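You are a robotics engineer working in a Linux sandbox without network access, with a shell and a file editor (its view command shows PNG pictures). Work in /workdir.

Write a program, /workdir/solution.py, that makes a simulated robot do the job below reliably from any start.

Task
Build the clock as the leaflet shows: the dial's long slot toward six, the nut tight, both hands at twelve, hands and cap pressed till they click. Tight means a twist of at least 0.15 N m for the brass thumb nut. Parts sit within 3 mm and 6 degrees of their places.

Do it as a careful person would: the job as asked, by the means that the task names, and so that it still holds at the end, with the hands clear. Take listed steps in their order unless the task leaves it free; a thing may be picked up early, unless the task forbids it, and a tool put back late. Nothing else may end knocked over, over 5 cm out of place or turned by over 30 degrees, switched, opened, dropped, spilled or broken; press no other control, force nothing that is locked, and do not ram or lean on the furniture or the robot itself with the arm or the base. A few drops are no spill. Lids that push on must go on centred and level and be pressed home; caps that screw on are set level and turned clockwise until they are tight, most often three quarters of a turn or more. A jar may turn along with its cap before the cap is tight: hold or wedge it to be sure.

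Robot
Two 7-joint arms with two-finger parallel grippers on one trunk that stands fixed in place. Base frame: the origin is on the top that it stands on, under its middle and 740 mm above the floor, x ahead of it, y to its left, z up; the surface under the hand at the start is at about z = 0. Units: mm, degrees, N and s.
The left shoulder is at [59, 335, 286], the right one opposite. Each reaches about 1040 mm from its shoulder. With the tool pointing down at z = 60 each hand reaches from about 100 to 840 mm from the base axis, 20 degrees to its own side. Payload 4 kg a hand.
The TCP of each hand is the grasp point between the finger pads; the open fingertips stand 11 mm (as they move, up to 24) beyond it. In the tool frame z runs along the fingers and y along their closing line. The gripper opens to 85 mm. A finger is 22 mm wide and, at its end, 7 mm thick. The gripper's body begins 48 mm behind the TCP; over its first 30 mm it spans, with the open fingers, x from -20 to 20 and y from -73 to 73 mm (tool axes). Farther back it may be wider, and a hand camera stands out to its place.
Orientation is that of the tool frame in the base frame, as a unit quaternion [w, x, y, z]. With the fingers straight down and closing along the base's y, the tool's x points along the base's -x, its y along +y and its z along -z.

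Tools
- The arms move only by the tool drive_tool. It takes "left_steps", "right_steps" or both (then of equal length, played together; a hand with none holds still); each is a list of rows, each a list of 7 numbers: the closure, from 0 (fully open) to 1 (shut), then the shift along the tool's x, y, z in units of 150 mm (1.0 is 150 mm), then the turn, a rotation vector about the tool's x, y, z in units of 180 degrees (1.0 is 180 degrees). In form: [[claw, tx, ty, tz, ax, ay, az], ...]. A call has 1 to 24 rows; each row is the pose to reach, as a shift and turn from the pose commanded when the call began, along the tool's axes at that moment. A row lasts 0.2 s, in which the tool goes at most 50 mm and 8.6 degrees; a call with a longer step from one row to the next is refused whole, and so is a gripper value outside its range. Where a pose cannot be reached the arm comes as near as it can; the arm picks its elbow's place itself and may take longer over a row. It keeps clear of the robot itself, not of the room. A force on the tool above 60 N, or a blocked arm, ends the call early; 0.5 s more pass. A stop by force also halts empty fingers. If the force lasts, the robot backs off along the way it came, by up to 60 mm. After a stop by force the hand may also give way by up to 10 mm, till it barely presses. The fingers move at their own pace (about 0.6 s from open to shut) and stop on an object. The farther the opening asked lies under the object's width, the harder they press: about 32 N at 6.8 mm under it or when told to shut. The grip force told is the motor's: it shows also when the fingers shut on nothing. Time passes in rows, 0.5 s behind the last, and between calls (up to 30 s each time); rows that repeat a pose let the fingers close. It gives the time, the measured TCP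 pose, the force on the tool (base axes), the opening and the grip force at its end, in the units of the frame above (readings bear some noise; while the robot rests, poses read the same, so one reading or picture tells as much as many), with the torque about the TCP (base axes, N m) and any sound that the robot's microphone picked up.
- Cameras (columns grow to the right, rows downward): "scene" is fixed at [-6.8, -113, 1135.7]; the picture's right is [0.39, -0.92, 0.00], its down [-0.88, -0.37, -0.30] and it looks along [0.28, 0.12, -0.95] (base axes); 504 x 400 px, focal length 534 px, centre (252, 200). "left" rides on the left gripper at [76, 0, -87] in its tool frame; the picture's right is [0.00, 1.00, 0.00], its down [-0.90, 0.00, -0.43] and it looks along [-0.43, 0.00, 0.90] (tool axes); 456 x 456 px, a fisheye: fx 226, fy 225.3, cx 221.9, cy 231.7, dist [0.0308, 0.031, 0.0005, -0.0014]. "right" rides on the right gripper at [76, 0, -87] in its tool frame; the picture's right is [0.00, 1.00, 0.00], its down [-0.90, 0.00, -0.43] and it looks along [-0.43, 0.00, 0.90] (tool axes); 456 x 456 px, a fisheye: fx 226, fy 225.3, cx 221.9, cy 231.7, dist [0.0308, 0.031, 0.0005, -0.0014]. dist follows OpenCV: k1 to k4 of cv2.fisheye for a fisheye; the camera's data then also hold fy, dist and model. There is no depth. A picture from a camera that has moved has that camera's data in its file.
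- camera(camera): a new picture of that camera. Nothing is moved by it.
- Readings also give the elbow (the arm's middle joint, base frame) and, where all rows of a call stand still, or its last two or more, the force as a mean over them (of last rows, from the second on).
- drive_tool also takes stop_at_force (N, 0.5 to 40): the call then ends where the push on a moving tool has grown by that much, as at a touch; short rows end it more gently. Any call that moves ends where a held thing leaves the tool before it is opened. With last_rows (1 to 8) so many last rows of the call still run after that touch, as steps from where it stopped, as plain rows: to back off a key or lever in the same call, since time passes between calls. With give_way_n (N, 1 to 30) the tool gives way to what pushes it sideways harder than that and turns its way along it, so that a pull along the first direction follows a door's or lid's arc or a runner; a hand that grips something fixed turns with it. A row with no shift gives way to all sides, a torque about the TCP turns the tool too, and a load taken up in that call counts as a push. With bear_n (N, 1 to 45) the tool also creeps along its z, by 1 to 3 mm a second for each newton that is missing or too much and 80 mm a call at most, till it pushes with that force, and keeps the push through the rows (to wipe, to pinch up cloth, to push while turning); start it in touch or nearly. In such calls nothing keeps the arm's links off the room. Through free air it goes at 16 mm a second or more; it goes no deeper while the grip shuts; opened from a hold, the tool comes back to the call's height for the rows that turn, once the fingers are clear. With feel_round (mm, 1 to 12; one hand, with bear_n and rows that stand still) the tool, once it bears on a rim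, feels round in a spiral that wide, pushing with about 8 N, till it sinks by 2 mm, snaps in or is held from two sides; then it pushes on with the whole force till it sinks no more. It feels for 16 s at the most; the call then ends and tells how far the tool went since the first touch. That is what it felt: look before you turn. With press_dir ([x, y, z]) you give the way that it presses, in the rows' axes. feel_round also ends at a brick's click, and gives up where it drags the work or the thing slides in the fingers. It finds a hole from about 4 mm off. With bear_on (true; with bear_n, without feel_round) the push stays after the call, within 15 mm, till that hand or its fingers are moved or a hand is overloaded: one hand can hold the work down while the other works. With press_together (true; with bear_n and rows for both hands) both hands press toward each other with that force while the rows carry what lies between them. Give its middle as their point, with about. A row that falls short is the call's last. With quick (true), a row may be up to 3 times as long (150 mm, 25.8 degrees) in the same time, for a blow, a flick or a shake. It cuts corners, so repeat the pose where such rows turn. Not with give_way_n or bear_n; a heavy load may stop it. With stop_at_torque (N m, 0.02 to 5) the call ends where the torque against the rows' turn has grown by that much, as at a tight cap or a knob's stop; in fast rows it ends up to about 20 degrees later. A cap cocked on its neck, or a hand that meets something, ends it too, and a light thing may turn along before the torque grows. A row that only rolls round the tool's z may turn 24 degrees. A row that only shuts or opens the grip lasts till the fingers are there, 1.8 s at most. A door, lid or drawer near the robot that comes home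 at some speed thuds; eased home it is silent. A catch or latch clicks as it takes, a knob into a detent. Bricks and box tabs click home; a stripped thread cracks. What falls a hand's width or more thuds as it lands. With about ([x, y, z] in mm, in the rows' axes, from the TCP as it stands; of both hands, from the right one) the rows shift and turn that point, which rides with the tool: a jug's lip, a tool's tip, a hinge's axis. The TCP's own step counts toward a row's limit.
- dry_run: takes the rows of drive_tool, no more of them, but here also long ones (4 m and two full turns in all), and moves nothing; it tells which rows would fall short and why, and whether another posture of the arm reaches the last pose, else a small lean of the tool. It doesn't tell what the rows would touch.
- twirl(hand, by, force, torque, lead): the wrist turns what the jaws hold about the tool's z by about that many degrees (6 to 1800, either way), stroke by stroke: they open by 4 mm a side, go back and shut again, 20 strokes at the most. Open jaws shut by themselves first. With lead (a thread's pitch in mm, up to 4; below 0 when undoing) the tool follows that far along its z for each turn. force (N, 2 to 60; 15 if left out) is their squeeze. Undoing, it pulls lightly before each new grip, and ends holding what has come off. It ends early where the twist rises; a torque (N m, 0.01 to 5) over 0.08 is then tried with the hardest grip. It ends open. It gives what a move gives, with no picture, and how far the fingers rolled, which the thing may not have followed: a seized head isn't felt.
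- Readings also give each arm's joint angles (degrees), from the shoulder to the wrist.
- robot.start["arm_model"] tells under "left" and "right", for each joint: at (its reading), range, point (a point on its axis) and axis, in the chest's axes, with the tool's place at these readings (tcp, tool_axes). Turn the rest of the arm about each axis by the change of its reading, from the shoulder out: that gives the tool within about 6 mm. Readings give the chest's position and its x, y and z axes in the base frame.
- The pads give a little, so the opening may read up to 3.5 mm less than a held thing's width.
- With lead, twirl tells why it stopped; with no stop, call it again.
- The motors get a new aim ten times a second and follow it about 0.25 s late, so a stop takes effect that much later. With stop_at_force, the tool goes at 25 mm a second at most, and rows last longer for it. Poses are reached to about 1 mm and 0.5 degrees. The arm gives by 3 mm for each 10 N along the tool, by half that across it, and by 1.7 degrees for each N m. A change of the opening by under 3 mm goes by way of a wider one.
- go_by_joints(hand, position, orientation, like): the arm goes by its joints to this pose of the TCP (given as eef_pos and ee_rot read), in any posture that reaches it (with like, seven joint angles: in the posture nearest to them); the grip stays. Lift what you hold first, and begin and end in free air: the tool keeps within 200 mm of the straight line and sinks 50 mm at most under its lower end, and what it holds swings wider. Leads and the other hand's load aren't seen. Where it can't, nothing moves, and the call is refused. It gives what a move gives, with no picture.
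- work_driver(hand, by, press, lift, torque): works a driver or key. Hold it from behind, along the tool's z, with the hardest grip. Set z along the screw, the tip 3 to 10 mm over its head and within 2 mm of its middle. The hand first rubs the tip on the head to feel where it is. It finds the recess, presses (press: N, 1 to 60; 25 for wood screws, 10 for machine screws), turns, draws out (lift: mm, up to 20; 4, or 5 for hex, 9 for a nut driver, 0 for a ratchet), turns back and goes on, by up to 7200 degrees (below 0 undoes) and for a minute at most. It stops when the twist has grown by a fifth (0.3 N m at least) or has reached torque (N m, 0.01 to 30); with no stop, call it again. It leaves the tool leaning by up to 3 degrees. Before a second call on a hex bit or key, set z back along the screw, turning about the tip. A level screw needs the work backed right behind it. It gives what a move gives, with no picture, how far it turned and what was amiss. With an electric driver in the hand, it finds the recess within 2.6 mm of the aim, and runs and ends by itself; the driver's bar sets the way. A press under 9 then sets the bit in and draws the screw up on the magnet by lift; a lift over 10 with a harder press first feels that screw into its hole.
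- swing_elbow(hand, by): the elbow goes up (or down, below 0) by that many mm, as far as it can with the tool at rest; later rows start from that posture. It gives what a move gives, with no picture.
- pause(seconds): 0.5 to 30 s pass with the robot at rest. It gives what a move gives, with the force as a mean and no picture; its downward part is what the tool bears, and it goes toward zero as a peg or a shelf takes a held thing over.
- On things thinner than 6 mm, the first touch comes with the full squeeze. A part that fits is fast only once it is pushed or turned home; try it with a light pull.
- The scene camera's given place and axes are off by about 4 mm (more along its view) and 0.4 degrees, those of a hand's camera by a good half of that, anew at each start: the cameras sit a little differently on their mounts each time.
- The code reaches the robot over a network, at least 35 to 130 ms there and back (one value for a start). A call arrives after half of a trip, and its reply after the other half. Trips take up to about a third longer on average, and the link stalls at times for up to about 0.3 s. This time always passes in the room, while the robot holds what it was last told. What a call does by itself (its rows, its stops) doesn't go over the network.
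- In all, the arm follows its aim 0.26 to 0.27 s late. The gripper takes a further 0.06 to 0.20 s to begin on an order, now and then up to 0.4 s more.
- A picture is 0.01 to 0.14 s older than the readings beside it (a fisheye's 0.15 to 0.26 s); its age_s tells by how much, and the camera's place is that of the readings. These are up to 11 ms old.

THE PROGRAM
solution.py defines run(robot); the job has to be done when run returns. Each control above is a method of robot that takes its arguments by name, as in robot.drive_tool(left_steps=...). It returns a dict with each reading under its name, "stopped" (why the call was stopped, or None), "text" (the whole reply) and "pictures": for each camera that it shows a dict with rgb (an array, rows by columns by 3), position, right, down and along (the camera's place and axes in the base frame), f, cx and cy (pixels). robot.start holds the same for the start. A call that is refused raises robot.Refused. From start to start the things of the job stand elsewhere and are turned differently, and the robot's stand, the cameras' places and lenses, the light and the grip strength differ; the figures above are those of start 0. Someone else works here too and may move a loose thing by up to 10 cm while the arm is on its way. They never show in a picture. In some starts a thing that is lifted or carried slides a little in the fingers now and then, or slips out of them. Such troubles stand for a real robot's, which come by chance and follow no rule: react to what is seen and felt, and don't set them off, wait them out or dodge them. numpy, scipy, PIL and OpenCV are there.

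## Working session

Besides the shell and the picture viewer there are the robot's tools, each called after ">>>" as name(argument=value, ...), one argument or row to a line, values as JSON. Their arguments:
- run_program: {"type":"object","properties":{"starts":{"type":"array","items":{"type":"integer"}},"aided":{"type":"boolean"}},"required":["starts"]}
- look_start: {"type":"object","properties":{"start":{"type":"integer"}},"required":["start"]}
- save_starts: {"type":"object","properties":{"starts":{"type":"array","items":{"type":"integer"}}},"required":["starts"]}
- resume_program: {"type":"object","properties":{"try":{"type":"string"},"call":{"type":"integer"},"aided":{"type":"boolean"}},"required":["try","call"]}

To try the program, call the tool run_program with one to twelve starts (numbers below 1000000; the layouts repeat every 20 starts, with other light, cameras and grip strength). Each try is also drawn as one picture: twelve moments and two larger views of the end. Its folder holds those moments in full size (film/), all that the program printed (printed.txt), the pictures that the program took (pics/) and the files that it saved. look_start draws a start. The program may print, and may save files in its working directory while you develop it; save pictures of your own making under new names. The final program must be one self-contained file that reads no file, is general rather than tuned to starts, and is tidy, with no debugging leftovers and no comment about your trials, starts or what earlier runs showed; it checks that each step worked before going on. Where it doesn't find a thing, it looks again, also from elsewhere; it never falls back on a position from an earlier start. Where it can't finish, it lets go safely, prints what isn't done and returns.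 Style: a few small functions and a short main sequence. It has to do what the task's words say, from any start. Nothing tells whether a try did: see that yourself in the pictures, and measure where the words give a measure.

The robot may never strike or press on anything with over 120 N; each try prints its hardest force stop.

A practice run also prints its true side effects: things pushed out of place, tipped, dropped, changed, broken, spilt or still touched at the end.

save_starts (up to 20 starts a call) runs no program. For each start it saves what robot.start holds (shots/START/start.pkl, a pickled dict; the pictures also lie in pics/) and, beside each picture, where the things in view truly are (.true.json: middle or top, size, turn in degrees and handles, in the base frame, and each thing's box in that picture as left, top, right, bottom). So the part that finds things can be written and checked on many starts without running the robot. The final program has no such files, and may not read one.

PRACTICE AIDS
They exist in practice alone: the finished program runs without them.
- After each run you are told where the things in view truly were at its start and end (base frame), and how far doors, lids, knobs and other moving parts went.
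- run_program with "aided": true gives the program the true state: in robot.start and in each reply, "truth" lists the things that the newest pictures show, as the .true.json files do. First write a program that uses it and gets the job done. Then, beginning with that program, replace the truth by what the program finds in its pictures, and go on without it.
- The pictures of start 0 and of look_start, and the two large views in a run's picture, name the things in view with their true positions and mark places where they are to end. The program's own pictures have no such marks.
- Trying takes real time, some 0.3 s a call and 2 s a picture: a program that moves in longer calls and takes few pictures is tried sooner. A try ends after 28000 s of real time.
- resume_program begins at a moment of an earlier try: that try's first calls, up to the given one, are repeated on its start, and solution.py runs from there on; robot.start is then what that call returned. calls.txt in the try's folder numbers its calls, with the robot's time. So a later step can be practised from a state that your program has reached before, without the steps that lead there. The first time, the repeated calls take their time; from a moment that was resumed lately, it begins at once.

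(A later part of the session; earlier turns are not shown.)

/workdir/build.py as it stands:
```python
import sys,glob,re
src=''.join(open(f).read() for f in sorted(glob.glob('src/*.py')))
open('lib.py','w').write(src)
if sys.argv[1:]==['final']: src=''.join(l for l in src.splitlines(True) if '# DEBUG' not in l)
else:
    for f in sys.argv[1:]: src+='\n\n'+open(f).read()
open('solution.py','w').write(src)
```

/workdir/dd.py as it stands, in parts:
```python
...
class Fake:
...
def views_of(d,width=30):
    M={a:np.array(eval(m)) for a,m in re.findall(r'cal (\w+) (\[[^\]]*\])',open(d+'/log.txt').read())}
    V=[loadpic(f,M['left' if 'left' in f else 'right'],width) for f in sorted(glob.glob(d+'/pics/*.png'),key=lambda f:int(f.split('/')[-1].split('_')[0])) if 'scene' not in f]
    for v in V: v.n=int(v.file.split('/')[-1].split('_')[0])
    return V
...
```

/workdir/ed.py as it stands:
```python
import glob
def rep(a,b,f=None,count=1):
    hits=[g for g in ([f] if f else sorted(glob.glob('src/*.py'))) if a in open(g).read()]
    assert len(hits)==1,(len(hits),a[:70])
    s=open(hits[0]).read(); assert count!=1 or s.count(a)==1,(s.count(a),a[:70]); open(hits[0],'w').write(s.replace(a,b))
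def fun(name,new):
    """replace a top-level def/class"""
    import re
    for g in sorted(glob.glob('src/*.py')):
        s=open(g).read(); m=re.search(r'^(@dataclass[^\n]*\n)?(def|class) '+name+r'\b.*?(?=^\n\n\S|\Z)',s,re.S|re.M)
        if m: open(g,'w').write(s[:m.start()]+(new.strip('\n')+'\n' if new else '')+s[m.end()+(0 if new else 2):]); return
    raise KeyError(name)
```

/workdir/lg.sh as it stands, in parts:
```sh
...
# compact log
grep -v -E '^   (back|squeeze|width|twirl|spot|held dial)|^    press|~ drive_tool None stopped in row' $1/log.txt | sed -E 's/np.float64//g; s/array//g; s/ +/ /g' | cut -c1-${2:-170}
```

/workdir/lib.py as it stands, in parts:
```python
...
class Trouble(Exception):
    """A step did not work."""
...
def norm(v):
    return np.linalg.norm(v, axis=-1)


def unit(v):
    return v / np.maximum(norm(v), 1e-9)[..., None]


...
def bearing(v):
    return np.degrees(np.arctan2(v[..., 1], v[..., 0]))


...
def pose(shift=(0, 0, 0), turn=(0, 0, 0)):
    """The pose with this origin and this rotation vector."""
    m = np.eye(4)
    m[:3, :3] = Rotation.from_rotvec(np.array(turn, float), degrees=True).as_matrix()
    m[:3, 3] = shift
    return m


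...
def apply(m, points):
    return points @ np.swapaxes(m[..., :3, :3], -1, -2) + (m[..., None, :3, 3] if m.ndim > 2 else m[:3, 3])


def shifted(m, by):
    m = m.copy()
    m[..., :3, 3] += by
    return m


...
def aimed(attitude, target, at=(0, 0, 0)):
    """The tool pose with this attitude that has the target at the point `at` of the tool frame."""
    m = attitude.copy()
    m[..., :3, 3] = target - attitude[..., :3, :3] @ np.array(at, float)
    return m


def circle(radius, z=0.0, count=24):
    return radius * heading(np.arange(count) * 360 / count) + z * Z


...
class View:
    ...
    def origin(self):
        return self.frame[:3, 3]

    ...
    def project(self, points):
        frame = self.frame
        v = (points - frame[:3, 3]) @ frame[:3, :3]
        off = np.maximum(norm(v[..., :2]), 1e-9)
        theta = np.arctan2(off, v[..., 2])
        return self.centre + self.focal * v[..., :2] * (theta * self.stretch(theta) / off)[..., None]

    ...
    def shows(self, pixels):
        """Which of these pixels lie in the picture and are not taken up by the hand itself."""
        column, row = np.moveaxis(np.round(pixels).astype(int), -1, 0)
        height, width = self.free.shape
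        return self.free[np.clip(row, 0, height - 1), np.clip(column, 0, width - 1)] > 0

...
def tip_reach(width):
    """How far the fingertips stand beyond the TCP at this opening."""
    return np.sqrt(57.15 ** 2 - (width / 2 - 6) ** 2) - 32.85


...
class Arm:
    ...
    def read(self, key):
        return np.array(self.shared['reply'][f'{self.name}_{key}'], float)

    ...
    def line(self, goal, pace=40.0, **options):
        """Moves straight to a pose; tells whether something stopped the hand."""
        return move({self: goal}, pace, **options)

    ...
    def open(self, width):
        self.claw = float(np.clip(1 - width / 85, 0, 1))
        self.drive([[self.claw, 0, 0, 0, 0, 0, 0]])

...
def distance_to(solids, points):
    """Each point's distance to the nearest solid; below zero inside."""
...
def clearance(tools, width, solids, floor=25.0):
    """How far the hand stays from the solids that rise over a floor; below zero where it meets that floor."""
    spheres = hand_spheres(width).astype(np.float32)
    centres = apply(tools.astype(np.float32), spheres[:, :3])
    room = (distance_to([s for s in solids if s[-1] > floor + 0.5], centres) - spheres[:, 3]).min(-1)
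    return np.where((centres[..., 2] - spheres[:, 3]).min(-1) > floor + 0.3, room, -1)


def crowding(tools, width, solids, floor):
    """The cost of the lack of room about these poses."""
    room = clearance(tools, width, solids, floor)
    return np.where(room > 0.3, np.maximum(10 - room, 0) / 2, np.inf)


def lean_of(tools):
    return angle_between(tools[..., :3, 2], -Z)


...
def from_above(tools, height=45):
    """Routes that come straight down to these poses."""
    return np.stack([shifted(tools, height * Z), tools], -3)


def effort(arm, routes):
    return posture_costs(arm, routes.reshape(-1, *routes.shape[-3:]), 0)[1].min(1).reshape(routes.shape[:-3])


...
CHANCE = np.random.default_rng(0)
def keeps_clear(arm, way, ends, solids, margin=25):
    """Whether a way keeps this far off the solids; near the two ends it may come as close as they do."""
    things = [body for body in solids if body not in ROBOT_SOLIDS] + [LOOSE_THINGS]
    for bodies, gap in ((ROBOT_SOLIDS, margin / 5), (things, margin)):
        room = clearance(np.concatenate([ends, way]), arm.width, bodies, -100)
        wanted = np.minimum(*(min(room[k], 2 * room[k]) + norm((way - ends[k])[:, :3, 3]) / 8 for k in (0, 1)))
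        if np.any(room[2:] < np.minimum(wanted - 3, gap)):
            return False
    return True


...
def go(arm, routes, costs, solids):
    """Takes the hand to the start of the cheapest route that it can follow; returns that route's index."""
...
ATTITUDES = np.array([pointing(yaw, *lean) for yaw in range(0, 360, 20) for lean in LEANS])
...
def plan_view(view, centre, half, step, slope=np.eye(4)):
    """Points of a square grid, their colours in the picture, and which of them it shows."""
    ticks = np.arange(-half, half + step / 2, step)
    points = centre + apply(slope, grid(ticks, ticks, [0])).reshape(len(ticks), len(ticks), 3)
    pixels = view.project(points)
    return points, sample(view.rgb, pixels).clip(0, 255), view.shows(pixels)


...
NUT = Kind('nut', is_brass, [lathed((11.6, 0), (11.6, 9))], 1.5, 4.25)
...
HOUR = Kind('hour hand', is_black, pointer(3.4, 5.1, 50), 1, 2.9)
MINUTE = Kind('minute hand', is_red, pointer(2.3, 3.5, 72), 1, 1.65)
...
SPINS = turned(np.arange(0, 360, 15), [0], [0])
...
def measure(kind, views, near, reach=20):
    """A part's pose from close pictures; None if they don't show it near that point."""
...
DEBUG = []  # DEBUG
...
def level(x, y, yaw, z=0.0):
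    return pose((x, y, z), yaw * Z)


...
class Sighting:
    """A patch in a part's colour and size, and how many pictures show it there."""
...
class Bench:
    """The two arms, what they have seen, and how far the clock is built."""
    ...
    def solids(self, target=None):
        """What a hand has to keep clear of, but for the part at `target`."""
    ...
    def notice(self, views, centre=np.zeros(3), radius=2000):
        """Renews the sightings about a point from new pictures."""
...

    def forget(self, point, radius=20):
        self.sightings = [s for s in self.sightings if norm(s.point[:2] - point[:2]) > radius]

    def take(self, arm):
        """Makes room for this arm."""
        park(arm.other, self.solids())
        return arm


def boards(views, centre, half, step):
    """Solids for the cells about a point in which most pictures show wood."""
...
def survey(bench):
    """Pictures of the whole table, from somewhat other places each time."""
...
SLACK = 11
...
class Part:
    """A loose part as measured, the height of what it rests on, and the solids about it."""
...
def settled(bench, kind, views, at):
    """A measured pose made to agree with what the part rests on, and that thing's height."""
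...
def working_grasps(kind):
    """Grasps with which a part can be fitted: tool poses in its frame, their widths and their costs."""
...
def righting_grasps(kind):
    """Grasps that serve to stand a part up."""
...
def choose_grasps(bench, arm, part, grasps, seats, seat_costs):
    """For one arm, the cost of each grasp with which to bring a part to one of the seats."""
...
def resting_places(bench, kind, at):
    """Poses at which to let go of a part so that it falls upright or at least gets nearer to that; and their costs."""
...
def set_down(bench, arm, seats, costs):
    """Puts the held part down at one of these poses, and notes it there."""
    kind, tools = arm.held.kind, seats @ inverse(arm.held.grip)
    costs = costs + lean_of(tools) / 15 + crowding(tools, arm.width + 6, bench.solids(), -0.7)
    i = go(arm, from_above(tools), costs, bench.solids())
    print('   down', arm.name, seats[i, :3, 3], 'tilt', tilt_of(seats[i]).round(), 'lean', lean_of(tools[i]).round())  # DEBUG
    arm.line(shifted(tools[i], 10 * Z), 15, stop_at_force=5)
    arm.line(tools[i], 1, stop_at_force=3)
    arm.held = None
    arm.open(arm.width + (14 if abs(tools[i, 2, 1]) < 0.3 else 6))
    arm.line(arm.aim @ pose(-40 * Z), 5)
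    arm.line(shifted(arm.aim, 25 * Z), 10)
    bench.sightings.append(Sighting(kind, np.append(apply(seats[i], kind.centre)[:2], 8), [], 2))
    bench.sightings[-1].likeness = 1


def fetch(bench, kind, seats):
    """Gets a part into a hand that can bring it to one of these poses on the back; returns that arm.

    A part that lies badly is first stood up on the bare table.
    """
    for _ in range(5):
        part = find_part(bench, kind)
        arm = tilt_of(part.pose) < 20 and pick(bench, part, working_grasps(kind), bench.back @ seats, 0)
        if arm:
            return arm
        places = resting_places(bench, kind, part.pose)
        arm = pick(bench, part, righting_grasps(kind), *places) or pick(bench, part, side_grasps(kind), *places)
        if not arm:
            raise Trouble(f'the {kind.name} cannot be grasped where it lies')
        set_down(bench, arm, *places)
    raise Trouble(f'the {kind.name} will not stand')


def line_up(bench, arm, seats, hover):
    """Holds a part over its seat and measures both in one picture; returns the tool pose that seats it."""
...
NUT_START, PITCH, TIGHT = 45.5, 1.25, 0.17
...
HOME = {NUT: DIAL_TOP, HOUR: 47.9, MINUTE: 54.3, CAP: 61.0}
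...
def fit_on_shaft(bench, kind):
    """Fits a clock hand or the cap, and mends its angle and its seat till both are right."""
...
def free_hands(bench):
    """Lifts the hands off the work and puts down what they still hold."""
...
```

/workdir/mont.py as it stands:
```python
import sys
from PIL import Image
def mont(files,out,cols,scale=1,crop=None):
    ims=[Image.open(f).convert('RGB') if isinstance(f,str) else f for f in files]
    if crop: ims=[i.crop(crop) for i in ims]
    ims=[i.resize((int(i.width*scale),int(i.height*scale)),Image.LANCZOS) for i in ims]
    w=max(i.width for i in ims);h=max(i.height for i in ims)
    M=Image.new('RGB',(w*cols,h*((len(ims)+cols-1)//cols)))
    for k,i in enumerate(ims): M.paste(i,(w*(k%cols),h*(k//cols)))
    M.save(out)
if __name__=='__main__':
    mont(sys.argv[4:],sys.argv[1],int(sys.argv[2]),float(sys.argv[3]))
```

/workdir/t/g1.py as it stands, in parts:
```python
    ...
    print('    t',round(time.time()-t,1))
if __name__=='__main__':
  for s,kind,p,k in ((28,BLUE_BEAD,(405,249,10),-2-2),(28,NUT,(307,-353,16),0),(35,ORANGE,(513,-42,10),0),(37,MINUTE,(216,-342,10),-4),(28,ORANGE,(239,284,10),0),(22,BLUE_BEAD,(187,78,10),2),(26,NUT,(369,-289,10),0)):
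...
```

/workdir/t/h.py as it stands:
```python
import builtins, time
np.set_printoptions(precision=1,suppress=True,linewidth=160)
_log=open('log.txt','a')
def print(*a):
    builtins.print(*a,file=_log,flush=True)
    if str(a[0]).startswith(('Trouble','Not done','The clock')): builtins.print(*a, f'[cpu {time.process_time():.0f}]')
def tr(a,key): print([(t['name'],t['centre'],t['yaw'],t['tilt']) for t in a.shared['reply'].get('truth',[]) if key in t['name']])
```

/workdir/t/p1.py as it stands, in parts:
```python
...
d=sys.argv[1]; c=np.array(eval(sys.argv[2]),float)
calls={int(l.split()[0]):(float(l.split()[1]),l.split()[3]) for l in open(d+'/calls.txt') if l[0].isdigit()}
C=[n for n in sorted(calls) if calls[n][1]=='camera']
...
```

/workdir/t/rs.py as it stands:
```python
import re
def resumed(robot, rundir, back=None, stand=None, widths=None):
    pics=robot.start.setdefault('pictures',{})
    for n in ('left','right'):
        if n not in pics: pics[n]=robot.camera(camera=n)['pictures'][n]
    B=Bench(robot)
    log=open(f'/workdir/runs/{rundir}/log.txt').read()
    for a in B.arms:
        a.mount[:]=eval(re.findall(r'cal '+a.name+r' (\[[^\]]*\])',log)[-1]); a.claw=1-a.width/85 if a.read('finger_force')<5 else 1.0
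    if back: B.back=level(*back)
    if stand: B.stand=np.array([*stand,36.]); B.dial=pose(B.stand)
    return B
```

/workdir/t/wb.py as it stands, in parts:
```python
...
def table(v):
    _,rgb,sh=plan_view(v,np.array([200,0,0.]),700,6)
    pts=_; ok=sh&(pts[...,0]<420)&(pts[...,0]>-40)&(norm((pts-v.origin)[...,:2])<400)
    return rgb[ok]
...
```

View /workdir/v/a.png

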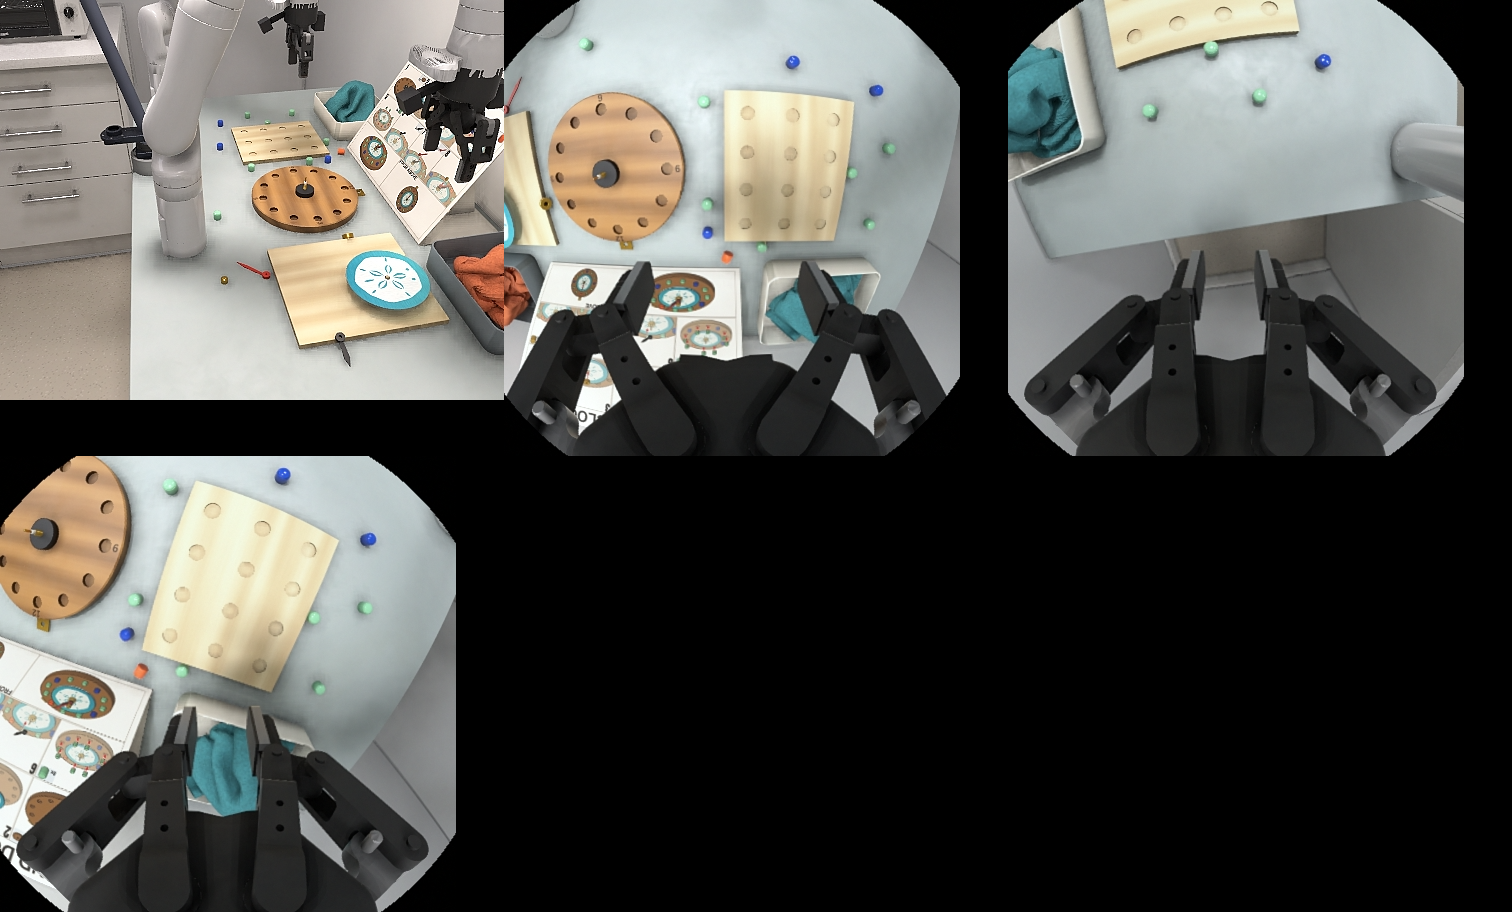

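```bash
cd /workdir && cat > t/p2.py <<'EOF'
import sys; sys.path.insert(0,'.')
from dd import *
from PIL import Image, ImageDraw
from mont import mont
V={ (v.n,'left' in v.file):v for v in views_of('runs/053_start135',30) if v.n<30}
ims=[]
for z in (40,70,100,130):
  for key in ((0,True),(9,True),(14,True)):
    v=V[key]; p,rgb,sh=plan_view(v,np.array([580,150,z]),160,1.0); im=Image.fromarray((rgb*sh[...,None]).astype(np.uint8)[::-1,::-1]); d=ImageDraw.Draw(im); d.text((2,2),f'{key[0]} z{z}',fill='yellow')
    for x in (520,): d.line([(0,160+580-x),(320,160+580-x)],fill='red')
    for y in (50,250): d.line([(160+150-y,0),(160+150-y,320)],fill='red')
    ims.append(im)
mont([ims[i] for i in (0,3,6,9,1,4,7,10,2,5,8,11)],'v/a.png',4)
print([V[k].origin.round() for k in ((0,True),(9,True),(14,True))])
EOF
python3 t/p2.py
```

```text
[array([297., -42., 353.]), array([348., 273., 312.]), array([361.,  35., 313.])]
```

View /workdir/v/a.png

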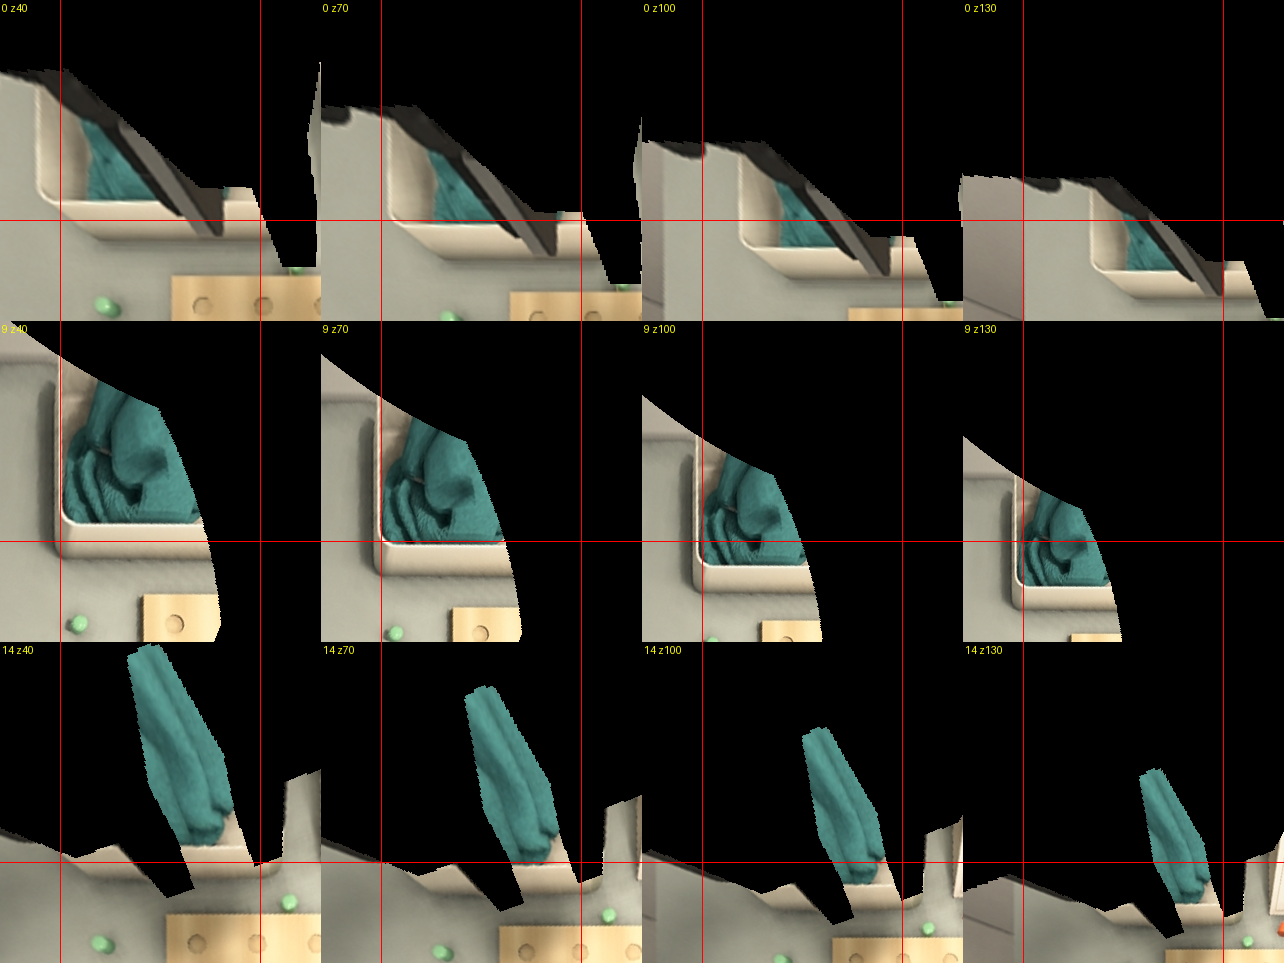

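```bash
cd /workdir && cat > /tmp/e.py <<'EOF'
exec(open('ed.py').read())
rep('''        wanted = np.minimum(*(min(room[k], 2 * room[k]) + norm((way - ends[k])[:, :3, 3]) / 8 for k in (0, 1)))
        if np.any(room[2:] < np.minimum(wanted - 3, gap)):
''','''        away = norm((way - ends[:, None])[..., :3, 3])
        wanted = room[:2, None] * np.where(room[:2, None] < 0, np.clip(2 - away / 60, 0, 2), 1) + away / 8
        if np.any(room[2:] < np.minimum(wanted.min(0) - 3, gap)):
''')
EOF
python3 -c "exec(open('/tmp/e.py').read())"; python3 build.py t/h.py; grep -n "class Fake" -A16 dd.py; cat > t/q1.py <<'EOF'
import sys; sys.path.insert(0,'.')
from dd import *
import lib,time; lib.print=lambda *a:None
def case(d,lay,t,kind,point,back,stand,filled=()):
    calls={int(l.split()[0]):(float(l.split()[1]),l.split()[3]) for l in open(d+'/calls.txt') if l[0].isdigit()}
    C=[n for n in sorted(calls) if calls[n][1]=='camera']; V=[v for v in views_of(d,30) if v.n>0]
    point=np.array(point,float)
    vs=[v for v,n in zip(V,C) if calls[n][0]>t and norm(v.origin-point)<230 and v.shows(v.project(point))][:2]
    B=Bench(Fake(lay)); B.back=level(*back); B.stand=np.array([*stand,36.]); B.dial=pose(B.stand); B.dial_is_on=True; B.filled=list(filled); B.overviews=V[:8]
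    at,floor=settled(B,kind,vs,measure(kind,vs,point)); middle=apply(at,kind.middle)
    wood=[cell for half,step,inner in ((48,4,kind.radius+2),(108,12,52)) for cell in boards(vs,middle,half,step) if norm(cell[:2]-middle[:2])>inner]
    return B,Part(kind,at,floor,B.solids(middle)+wood),vs
def report(B,part,gr,seats,sc,name):
    t=time.time(); grasps,widths,costs=map(np.array,zip(*gr)); tools=part.pose@grasps; costs=costs+lean_of(tools)/15+10*np.abs(tools[:,2,1])
    room=np.zeros(len(costs))
    for w in set(widths): costs[widths==w]+=crowding(tools[widths==w],w+SLACK,part.solids,part.floor)
    out=[]
    for a in B.arms:
        e=effort(a,from_above(tools)); tot=choose_grasps(B,a,part,(grasps,widths,costs),seats,sc)+e; i=tot.argmin()
        out.append((a.name,int(np.isfinite(e).sum()),int(np.isfinite(e+costs).sum()),int(np.isfinite(tot).sum()),round(float(tot[i]),1),int(lean_of(tools[i])),int(bearing(-tools[i,:3,0])),round(float(clearance(tools[i][None],widths[i]+SLACK,part.solids,part.floor)[0]),1)))
    print(name,len(costs),'clear',np.isfinite(costs).sum(),out,round(time.time()-t,1))
if __name__=='__main__':
  for args in (('data/053_start135',15,1394,MINUTE,(190,-441,10),(352,-230.5,0),(413,-545),range(12)),('data/053_start106',6,700,NUT,(383,-288,10),(251.7,-130,0),(313,-445))):
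    B,part,vs=case(*args); k=part.kind; print(k.name,part.pose[:3,3].round(1),bearing(part.pose[:3,0]).round(),'gap to wood',distance_to([s for s in part.solids if s[-1]==12],apply(part.pose,k.middle)[None]).round(1))
    report(B,part,working_grasps(k),B.back@shifted(SPINS[:1 if k.has_blade else None],HOME[k]*Z),0,'work')
    report(B,part,righting_grasps(k),*resting_places(B,k,part.pose),'right')
EOF
python3 t/q1.py
```

```text
30:class Fake:
31-    def __init__(s,n):
32-        s.start=pickle.load(open(f'shots/{n}/start.pkl','rb'))
33-        s.sh={'reply':s.start}; s.L=Arm(s,'left',s.sh); s.R=Arm(s,'right',s.sh)
34-def truth(n):
35-    out={}
36-    for f in glob.glob(f'shots/{n}/pics/*.true.json'):
37-        for t in [x for x in json.load(open(f)).values() if isinstance(x,list)][0]: out[(t['name'],tuple(t['centre']))]=t
38-    return list(out.values())
39-def tfind(T,key): return [t for t in T if key in t['name']][0]
40-def backof(T):
41-    t=tfind(T,'oak'); yaw=t['yaw']+90; return np.array([*t['centre'][:2],22])-12.5*heading(yaw),yaw
42-def calibrate(views,back): return fit_pose(views, back_outline, back, (*FLAT, 3, 3, 3, 0.25, 0.25, 0.1), reaches=(8, 6, 4, 2, 1.5))
43-def cal9(s):
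44-    V=run9(s); out={}
45-    for arm in('left','right'):
46-        C=[v for v in V if v.arm==arm and v.tag=='cal']; B=[spot_back(v) for v in C]
minute hand [ 207.5 -459.1    0. ] 135.0 gap to wood [14.]
work 120 clear 12 [('left', 4, 0, 0, inf, 0, 134, -1.0), ('right', 24, 2, 0, inf, 0, 134, -1.0)] 0.2
right 1432 clear 0 [('left', 0, 0, 0, inf, 0, 134, -0.8), ('right', 540, 0, 0, inf, 0, 134, -0.8)] 1.4
nut [ 384.4 -287.9    0. ] 0.0 gap to wood [11.7]
work 24 clear 0 [('left', 24, 0, 0, inf, 0, 0, -1.9), ('right', 24, 0, 0, inf, 0, 0, -1.9)] 0.1
right 3960 clear 0 [('left', 1890, 0, 0, inf, 0, 0, -1.3), ('right', 3018, 0, 0, inf, 0, 0, -1.3)] 2.8
```

```bash
cd /workdir && cat > /tmp/e.py <<'EOF'
exec(open('ed.py').read())
rep('''def fetch(bench, kind, seats):''','''def drag_clear(bench, part):
    """Sets the shut fingertips on a part that has no room for a grasp, and draws it to where there is more."""
    kind, top = part.kind, apply(part.pose, part.kind.middle)
    steps = circle(36, 0, 24)
    room = distance_to(part.solids, top + np.linspace(0.2, 1, 5)[:, None, None] * steps).clip(max=40).sum(0)
    step = steps[np.argmax(room + 10 * bench.setbacks * CHANCE.random(len(steps)))]
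    top[2] = apply(part.pose, kind.pieces[0])[:, 2].max()
    tools = np.concatenate([aimed(ATTITUDES, top + aside * unit(step), (0, 0, tip_reach(0))) for aside in (0, 4)])
    routes = np.stack([shifted(tools, 45 * Z), tools, shifted(tools, step)], 1)
    costs = lean_of(tools) / 4 + crowding(routes[:, 1:], 0, part.solids, part.floor).sum(1)
    arm = bench.take(min(bench.arms, key=lambda arm: (costs + effort(arm, routes)).min()))
    arm.open(0)
    tool = tools[go(arm, routes, costs, part.solids)]
    arm.line(shifted(tool, 12 * Z), 10, stop_at_force=4)
    arm.line(shifted(tool, -2 * Z), 1, stop_at_force=2.5)
    arm.line(shifted(arm.aim, -1.2 * Z))
    print('   drag', arm.name, step.round(), lean_of(tool).round(), (arm.tool - tool)[:3, 3], arm.read('contact_force'))  # DEBUG
    arm.line(shifted(arm.aim, step), 3, stop_at_force=12)
    print('   dragged', arm.read('contact_force'))  # DEBUG
    arm.line(shifted(arm.aim, 45 * Z), 10)
    bench.expect(kind, apply(part.pose, kind.centre) + step / 2)


def fetch(bench, kind, seats):''')
rep('''        if not arm:
            raise Trouble(f'the {kind.name} cannot be grasped where it lies')
        set_down(bench, arm, *places)
    raise Trouble(f'the {kind.name} will not stand')''','''        if arm:
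            set_down(bench, arm, *places)
        else:
            drag_clear(bench, part)
    raise Trouble(f'the {kind.name} does not come to lie well for a grasp')''')
rep("A part that lies badly is first stood up on the bare table.","A part that lies badly is first drawn clear, or stood up on the bare table.")
rep('''    bench.sightings.append(Sighting(kind, np.append(apply(seats[i], kind.centre)[:2], 8), [], 2))
    bench.sightings[-1].likeness = 1
''','''    bench.expect(kind, apply(seats[i], kind.centre))
''')
rep('''    def forget(self, point, radius=20):''','''    def expect(self, kind, point):
        """Notes a part that has just been put here."""
        self.sightings.append(Sighting(kind, np.append(point[:2], self.floor(point) + 8), [], 2))
        self.sightings[-1].likeness = 1

    def forget(self, point, radius=20):''')
EOF
python3 -c "exec(open('/tmp/e.py').read())"
cat > t/e54.py <<'EOF'
def run(robot):
    B=resumed(robot,'053_start135',(352,-230.5,0),(413,-545)); B.dial_is_on=True; B.mounted=[NUT,HOUR]; B.filled=list(range(12))
    survey(B); B.notice(B.overviews)
    fit_on_shaft(B,MINUTE); print('done',B.shared['reply']['time'])
EOF
cat > t/e55.py <<'EOF'
def run(robot):
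    B=resumed(robot,'053_start106',(251.7,-130,0),(313,-445)); B.dial_is_on=True
    free_hands(B); survey(B); B.notice(B.overviews)
    arm=fetch(B,NUT,shifted(SPINS,NUT_START*Z)); print('done',B.shared['reply']['time'])
EOF
python3 build.py t/h.py t/rs.py t/e55.py; awk '$2>215 && $2<270' runs/053_start106/calls.txt | tr '\n' ';'; awk '$2>1392 && $2<1400' runs/053_start135/calls.txt | tr '\n' ';'
```

```text
117 217.1 s drive_tool;118 217.2 s camera;119 222.2 s go_by_joints;120 225.1 s go_by_joints;121 226.5 s drive_tool;122 229.3 s go_by_joints;123 230.6 s go_by_joints;124 230.6 s camera;125 233.2 s go_by_joints;126 237.2 s go_by_joints;127 237.3 s camera;128 253.8 s go_by_joints;129 255.9 s go_by_joints;130 262.9 s go_by_joints;131 265.5 s go_by_joints;132 267.3 s go_by_joints;133 268.5 s drive_tool;696 1392.5 s go_by_joints;697 1394.1 s go_by_joints;698 1394.1 s camera;
```

```bash
cd /workdir && awk '$2>268 && $2<290' runs/053_start106/calls.txt | tr '\n' ';'
```

```text
133 268.5 s drive_tool;134 270.1 s drive_tool;135 273.1 s drive_tool;136 274.3 s drive_tool;137 275.3 s drive_tool;138 276.5 s drive_tool;139 277.7 s drive_tool;140 280.1 s drive_tool;141 281.3 s drive_tool;142 285.8 s go_by_joints;
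```

>>> resume_program(
  try="053_start106",
  call=141,
)

```text
start 106: the program ran to its end; ended at 405 s after 53 calls; force stops 0; side effects: clock nut is still touched; picture: runs/054_start106/film.png
truly, at the start (base frame, mm): oak clock back middle [264.0, -130.0, 33.0], turned -90.0 degrees; orange glass bead middle [97.0, 171.0, 10.0], turned 165.0 degrees; green glass bead middle [347.0, 292.0, 10.0], turned 4.0 degrees; green glass bead middle [88.0, 222.0, 10.0], turned -158.0 degrees; blue glass bead middle [310.0, 25.0, 10.0], turned 37.0 degrees; green glass bead middle [76.0, 52.0, 10.0], turned -1.0 degrees; green glass bead middle [82.0, 102.0, 10.0], turned 142.0 degrees; blue glass bead middle [125.0, 126.0, 10.0], turned -165.0 degrees; green glass bead middle [170.0, 298.0, 10.0], turned 177.0 degrees; green glass bead middle [172.0, 222.0, 19.0], turned 104.0 degrees; blue glass bead middle [93.0, -144.0, 10.0], turned 79.0 degrees; green glass bead middle [-27.0, 224.0, 10.0], turned -145.0 degrees; green glass bead middle [396.0, 152.0, 10.0], turned -177.0 degrees; sand dollar dial middle [313.0, -445.0, 38.0], turned -90.0 degrees; brass thumb nut middle [369.0, -288.0, 11.0], turned 69.0 degrees; short hour hand middle [134.0, -567.0, 3.0], turned -139.0 degrees
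truly, at the end (base frame, mm): oak clock back middle [264.0, -130.0, 33.0], turned -90.0 degrees; orange glass bead middle [97.0, 171.0, 10.0], turned 165.0 degrees; green glass bead middle [347.0, 292.0, 10.0], turned 4.0 degrees; green glass bead middle [88.0, 222.0, 10.0], turned -158.0 degrees; blue glass bead middle [310.0, 25.0, 10.0], turned 37.0 degrees; green glass bead middle [76.0, 52.0, 10.0], turned -1.0 degrees; green glass bead middle [82.0, 102.0, 10.0], turned 142.0 degrees; blue glass bead middle [125.0, 126.0, 10.0], turned -165.0 degrees; green glass bead middle [170.0, 298.0, 10.0], turned 177.0 degrees; green glass bead middle [172.0, 222.0, 19.0], turned 104.0 degrees; blue glass bead middle [93.0, -144.0, 10.0], turned 79.0 degrees; green glass bead middle [-27.0, 224.0, 10.0], turned -145.0 degrees; green glass bead middle [396.0, 152.0, 10.0], turned -177.0 degrees; sand dollar dial middle [251.0, -131.0, 36.0], turned -90.0 degrees; brass thumb nut middle [378.0, -264.0, 82.0], turned 46.0 degrees; short hour hand middle [134.0, -567.0, 3.0], turned -139.0 degrees
```

```bash
cd /workdir && cut -c1-210 runs/054_start106/log.txt | sed 's/np.float64//g;s/array//g'
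```

```text
   saw nut right [ 382. -285.   10.] (([ 383.6, -287.6,    1. ]), (0.0)) [(0.0, 0.84, 0.73), (32.0, 0.51, 0.83), (22.0, 0.54, 0.81), (4.0, 0.85, 0.81)]
     ~ drive_tool None stopped in row 14 (right hand): the force on the tool changed by as mu
   drag right [-9. 35.  0.] 0.0 [ 0.4 -0.3 -0.1] [-0.5  0.3  3.1]
   dragged [-0.9  0.4  2.7]
   saw nut right [ 379. -270.    8.] (([ 378.2, -264.8,    0.9]), (0.0)) [(0.0, 0.96, 0.85)]
   pick left lean 0.0 yaw 0.0 cost 2.7
   width 23.1 23.2
done 404.5
```

```bash
cd /workdir; wc -l src/*; cat build.py; cat t/e54.py; cat t/rs.py; cat t/h.py
```

```text
  174 src/a_geo.py
  164 src/b_arm.py
  235 src/c_plan.py
  108 src/d_see.py
  202 src/e_parts.py
  145 src/f_back.py
  226 src/g_bench.py
  343 src/h_handle.py
  225 src/i_steps.py
  306 src/j_main.py
 2128 total
import sys,glob,re
src=''.join(open(f).read() for f in sorted(glob.glob('src/*.py')))
open('lib.py','w').write(src)
if sys.argv[1:]==['final']: src=''.join(l for l in src.splitlines(True) if '# DEBUG' not in l)
else:
    for f in sys.argv[1:]: src+='\n\n'+open(f).read()
open('solution.py','w').write(src)
def run(robot):
    B=resumed(robot,'053_start135',(352,-230.5,0),(413,-545)); B.dial_is_on=True; B.mounted=[NUT,HOUR]; B.filled=list(range(12))
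    survey(B); B.notice(B.overviews)
    fit_on_shaft(B,MINUTE); print('done',B.shared['reply']['time'])
import re
def resumed(robot, rundir, back=None, stand=None, widths=None):
    pics=robot.start.setdefault('pictures',{})
    for n in ('left','right'):
        if n not in pics: pics[n]=robot.camera(camera=n)['pictures'][n]
    B=Bench(robot)
    log=open(f'/workdir/runs/{rundir}/log.txt').read()
    for a in B.arms:
        a.mount[:]=eval(re.findall(r'cal '+a.name+r' (\[[^\]]*\])',log)[-1]); a.claw=1-a.width/85 if a.read('finger_force')<5 else 1.0
    if back: B.back=level(*back)
    if stand: B.stand=np.array([*stand,36.]); B.dial=pose(B.stand)
    return B
import builtins, time
np.set_printoptions(precision=1,suppress=True,linewidth=160)
_log=open('log.txt','a')
def print(*a):
    builtins.print(*a,file=_log,flush=True)
    if str(a[0]).startswith(('Trouble','Not done','The clock')): builtins.print(*a, f'[cpu {time.process_time():.0f}]')
def tr(a,key): print([(t['name'],t['centre'],t['yaw'],t['tilt']) for t in a.shared['reply'].get('truth',[]) if key in t['name']])
```

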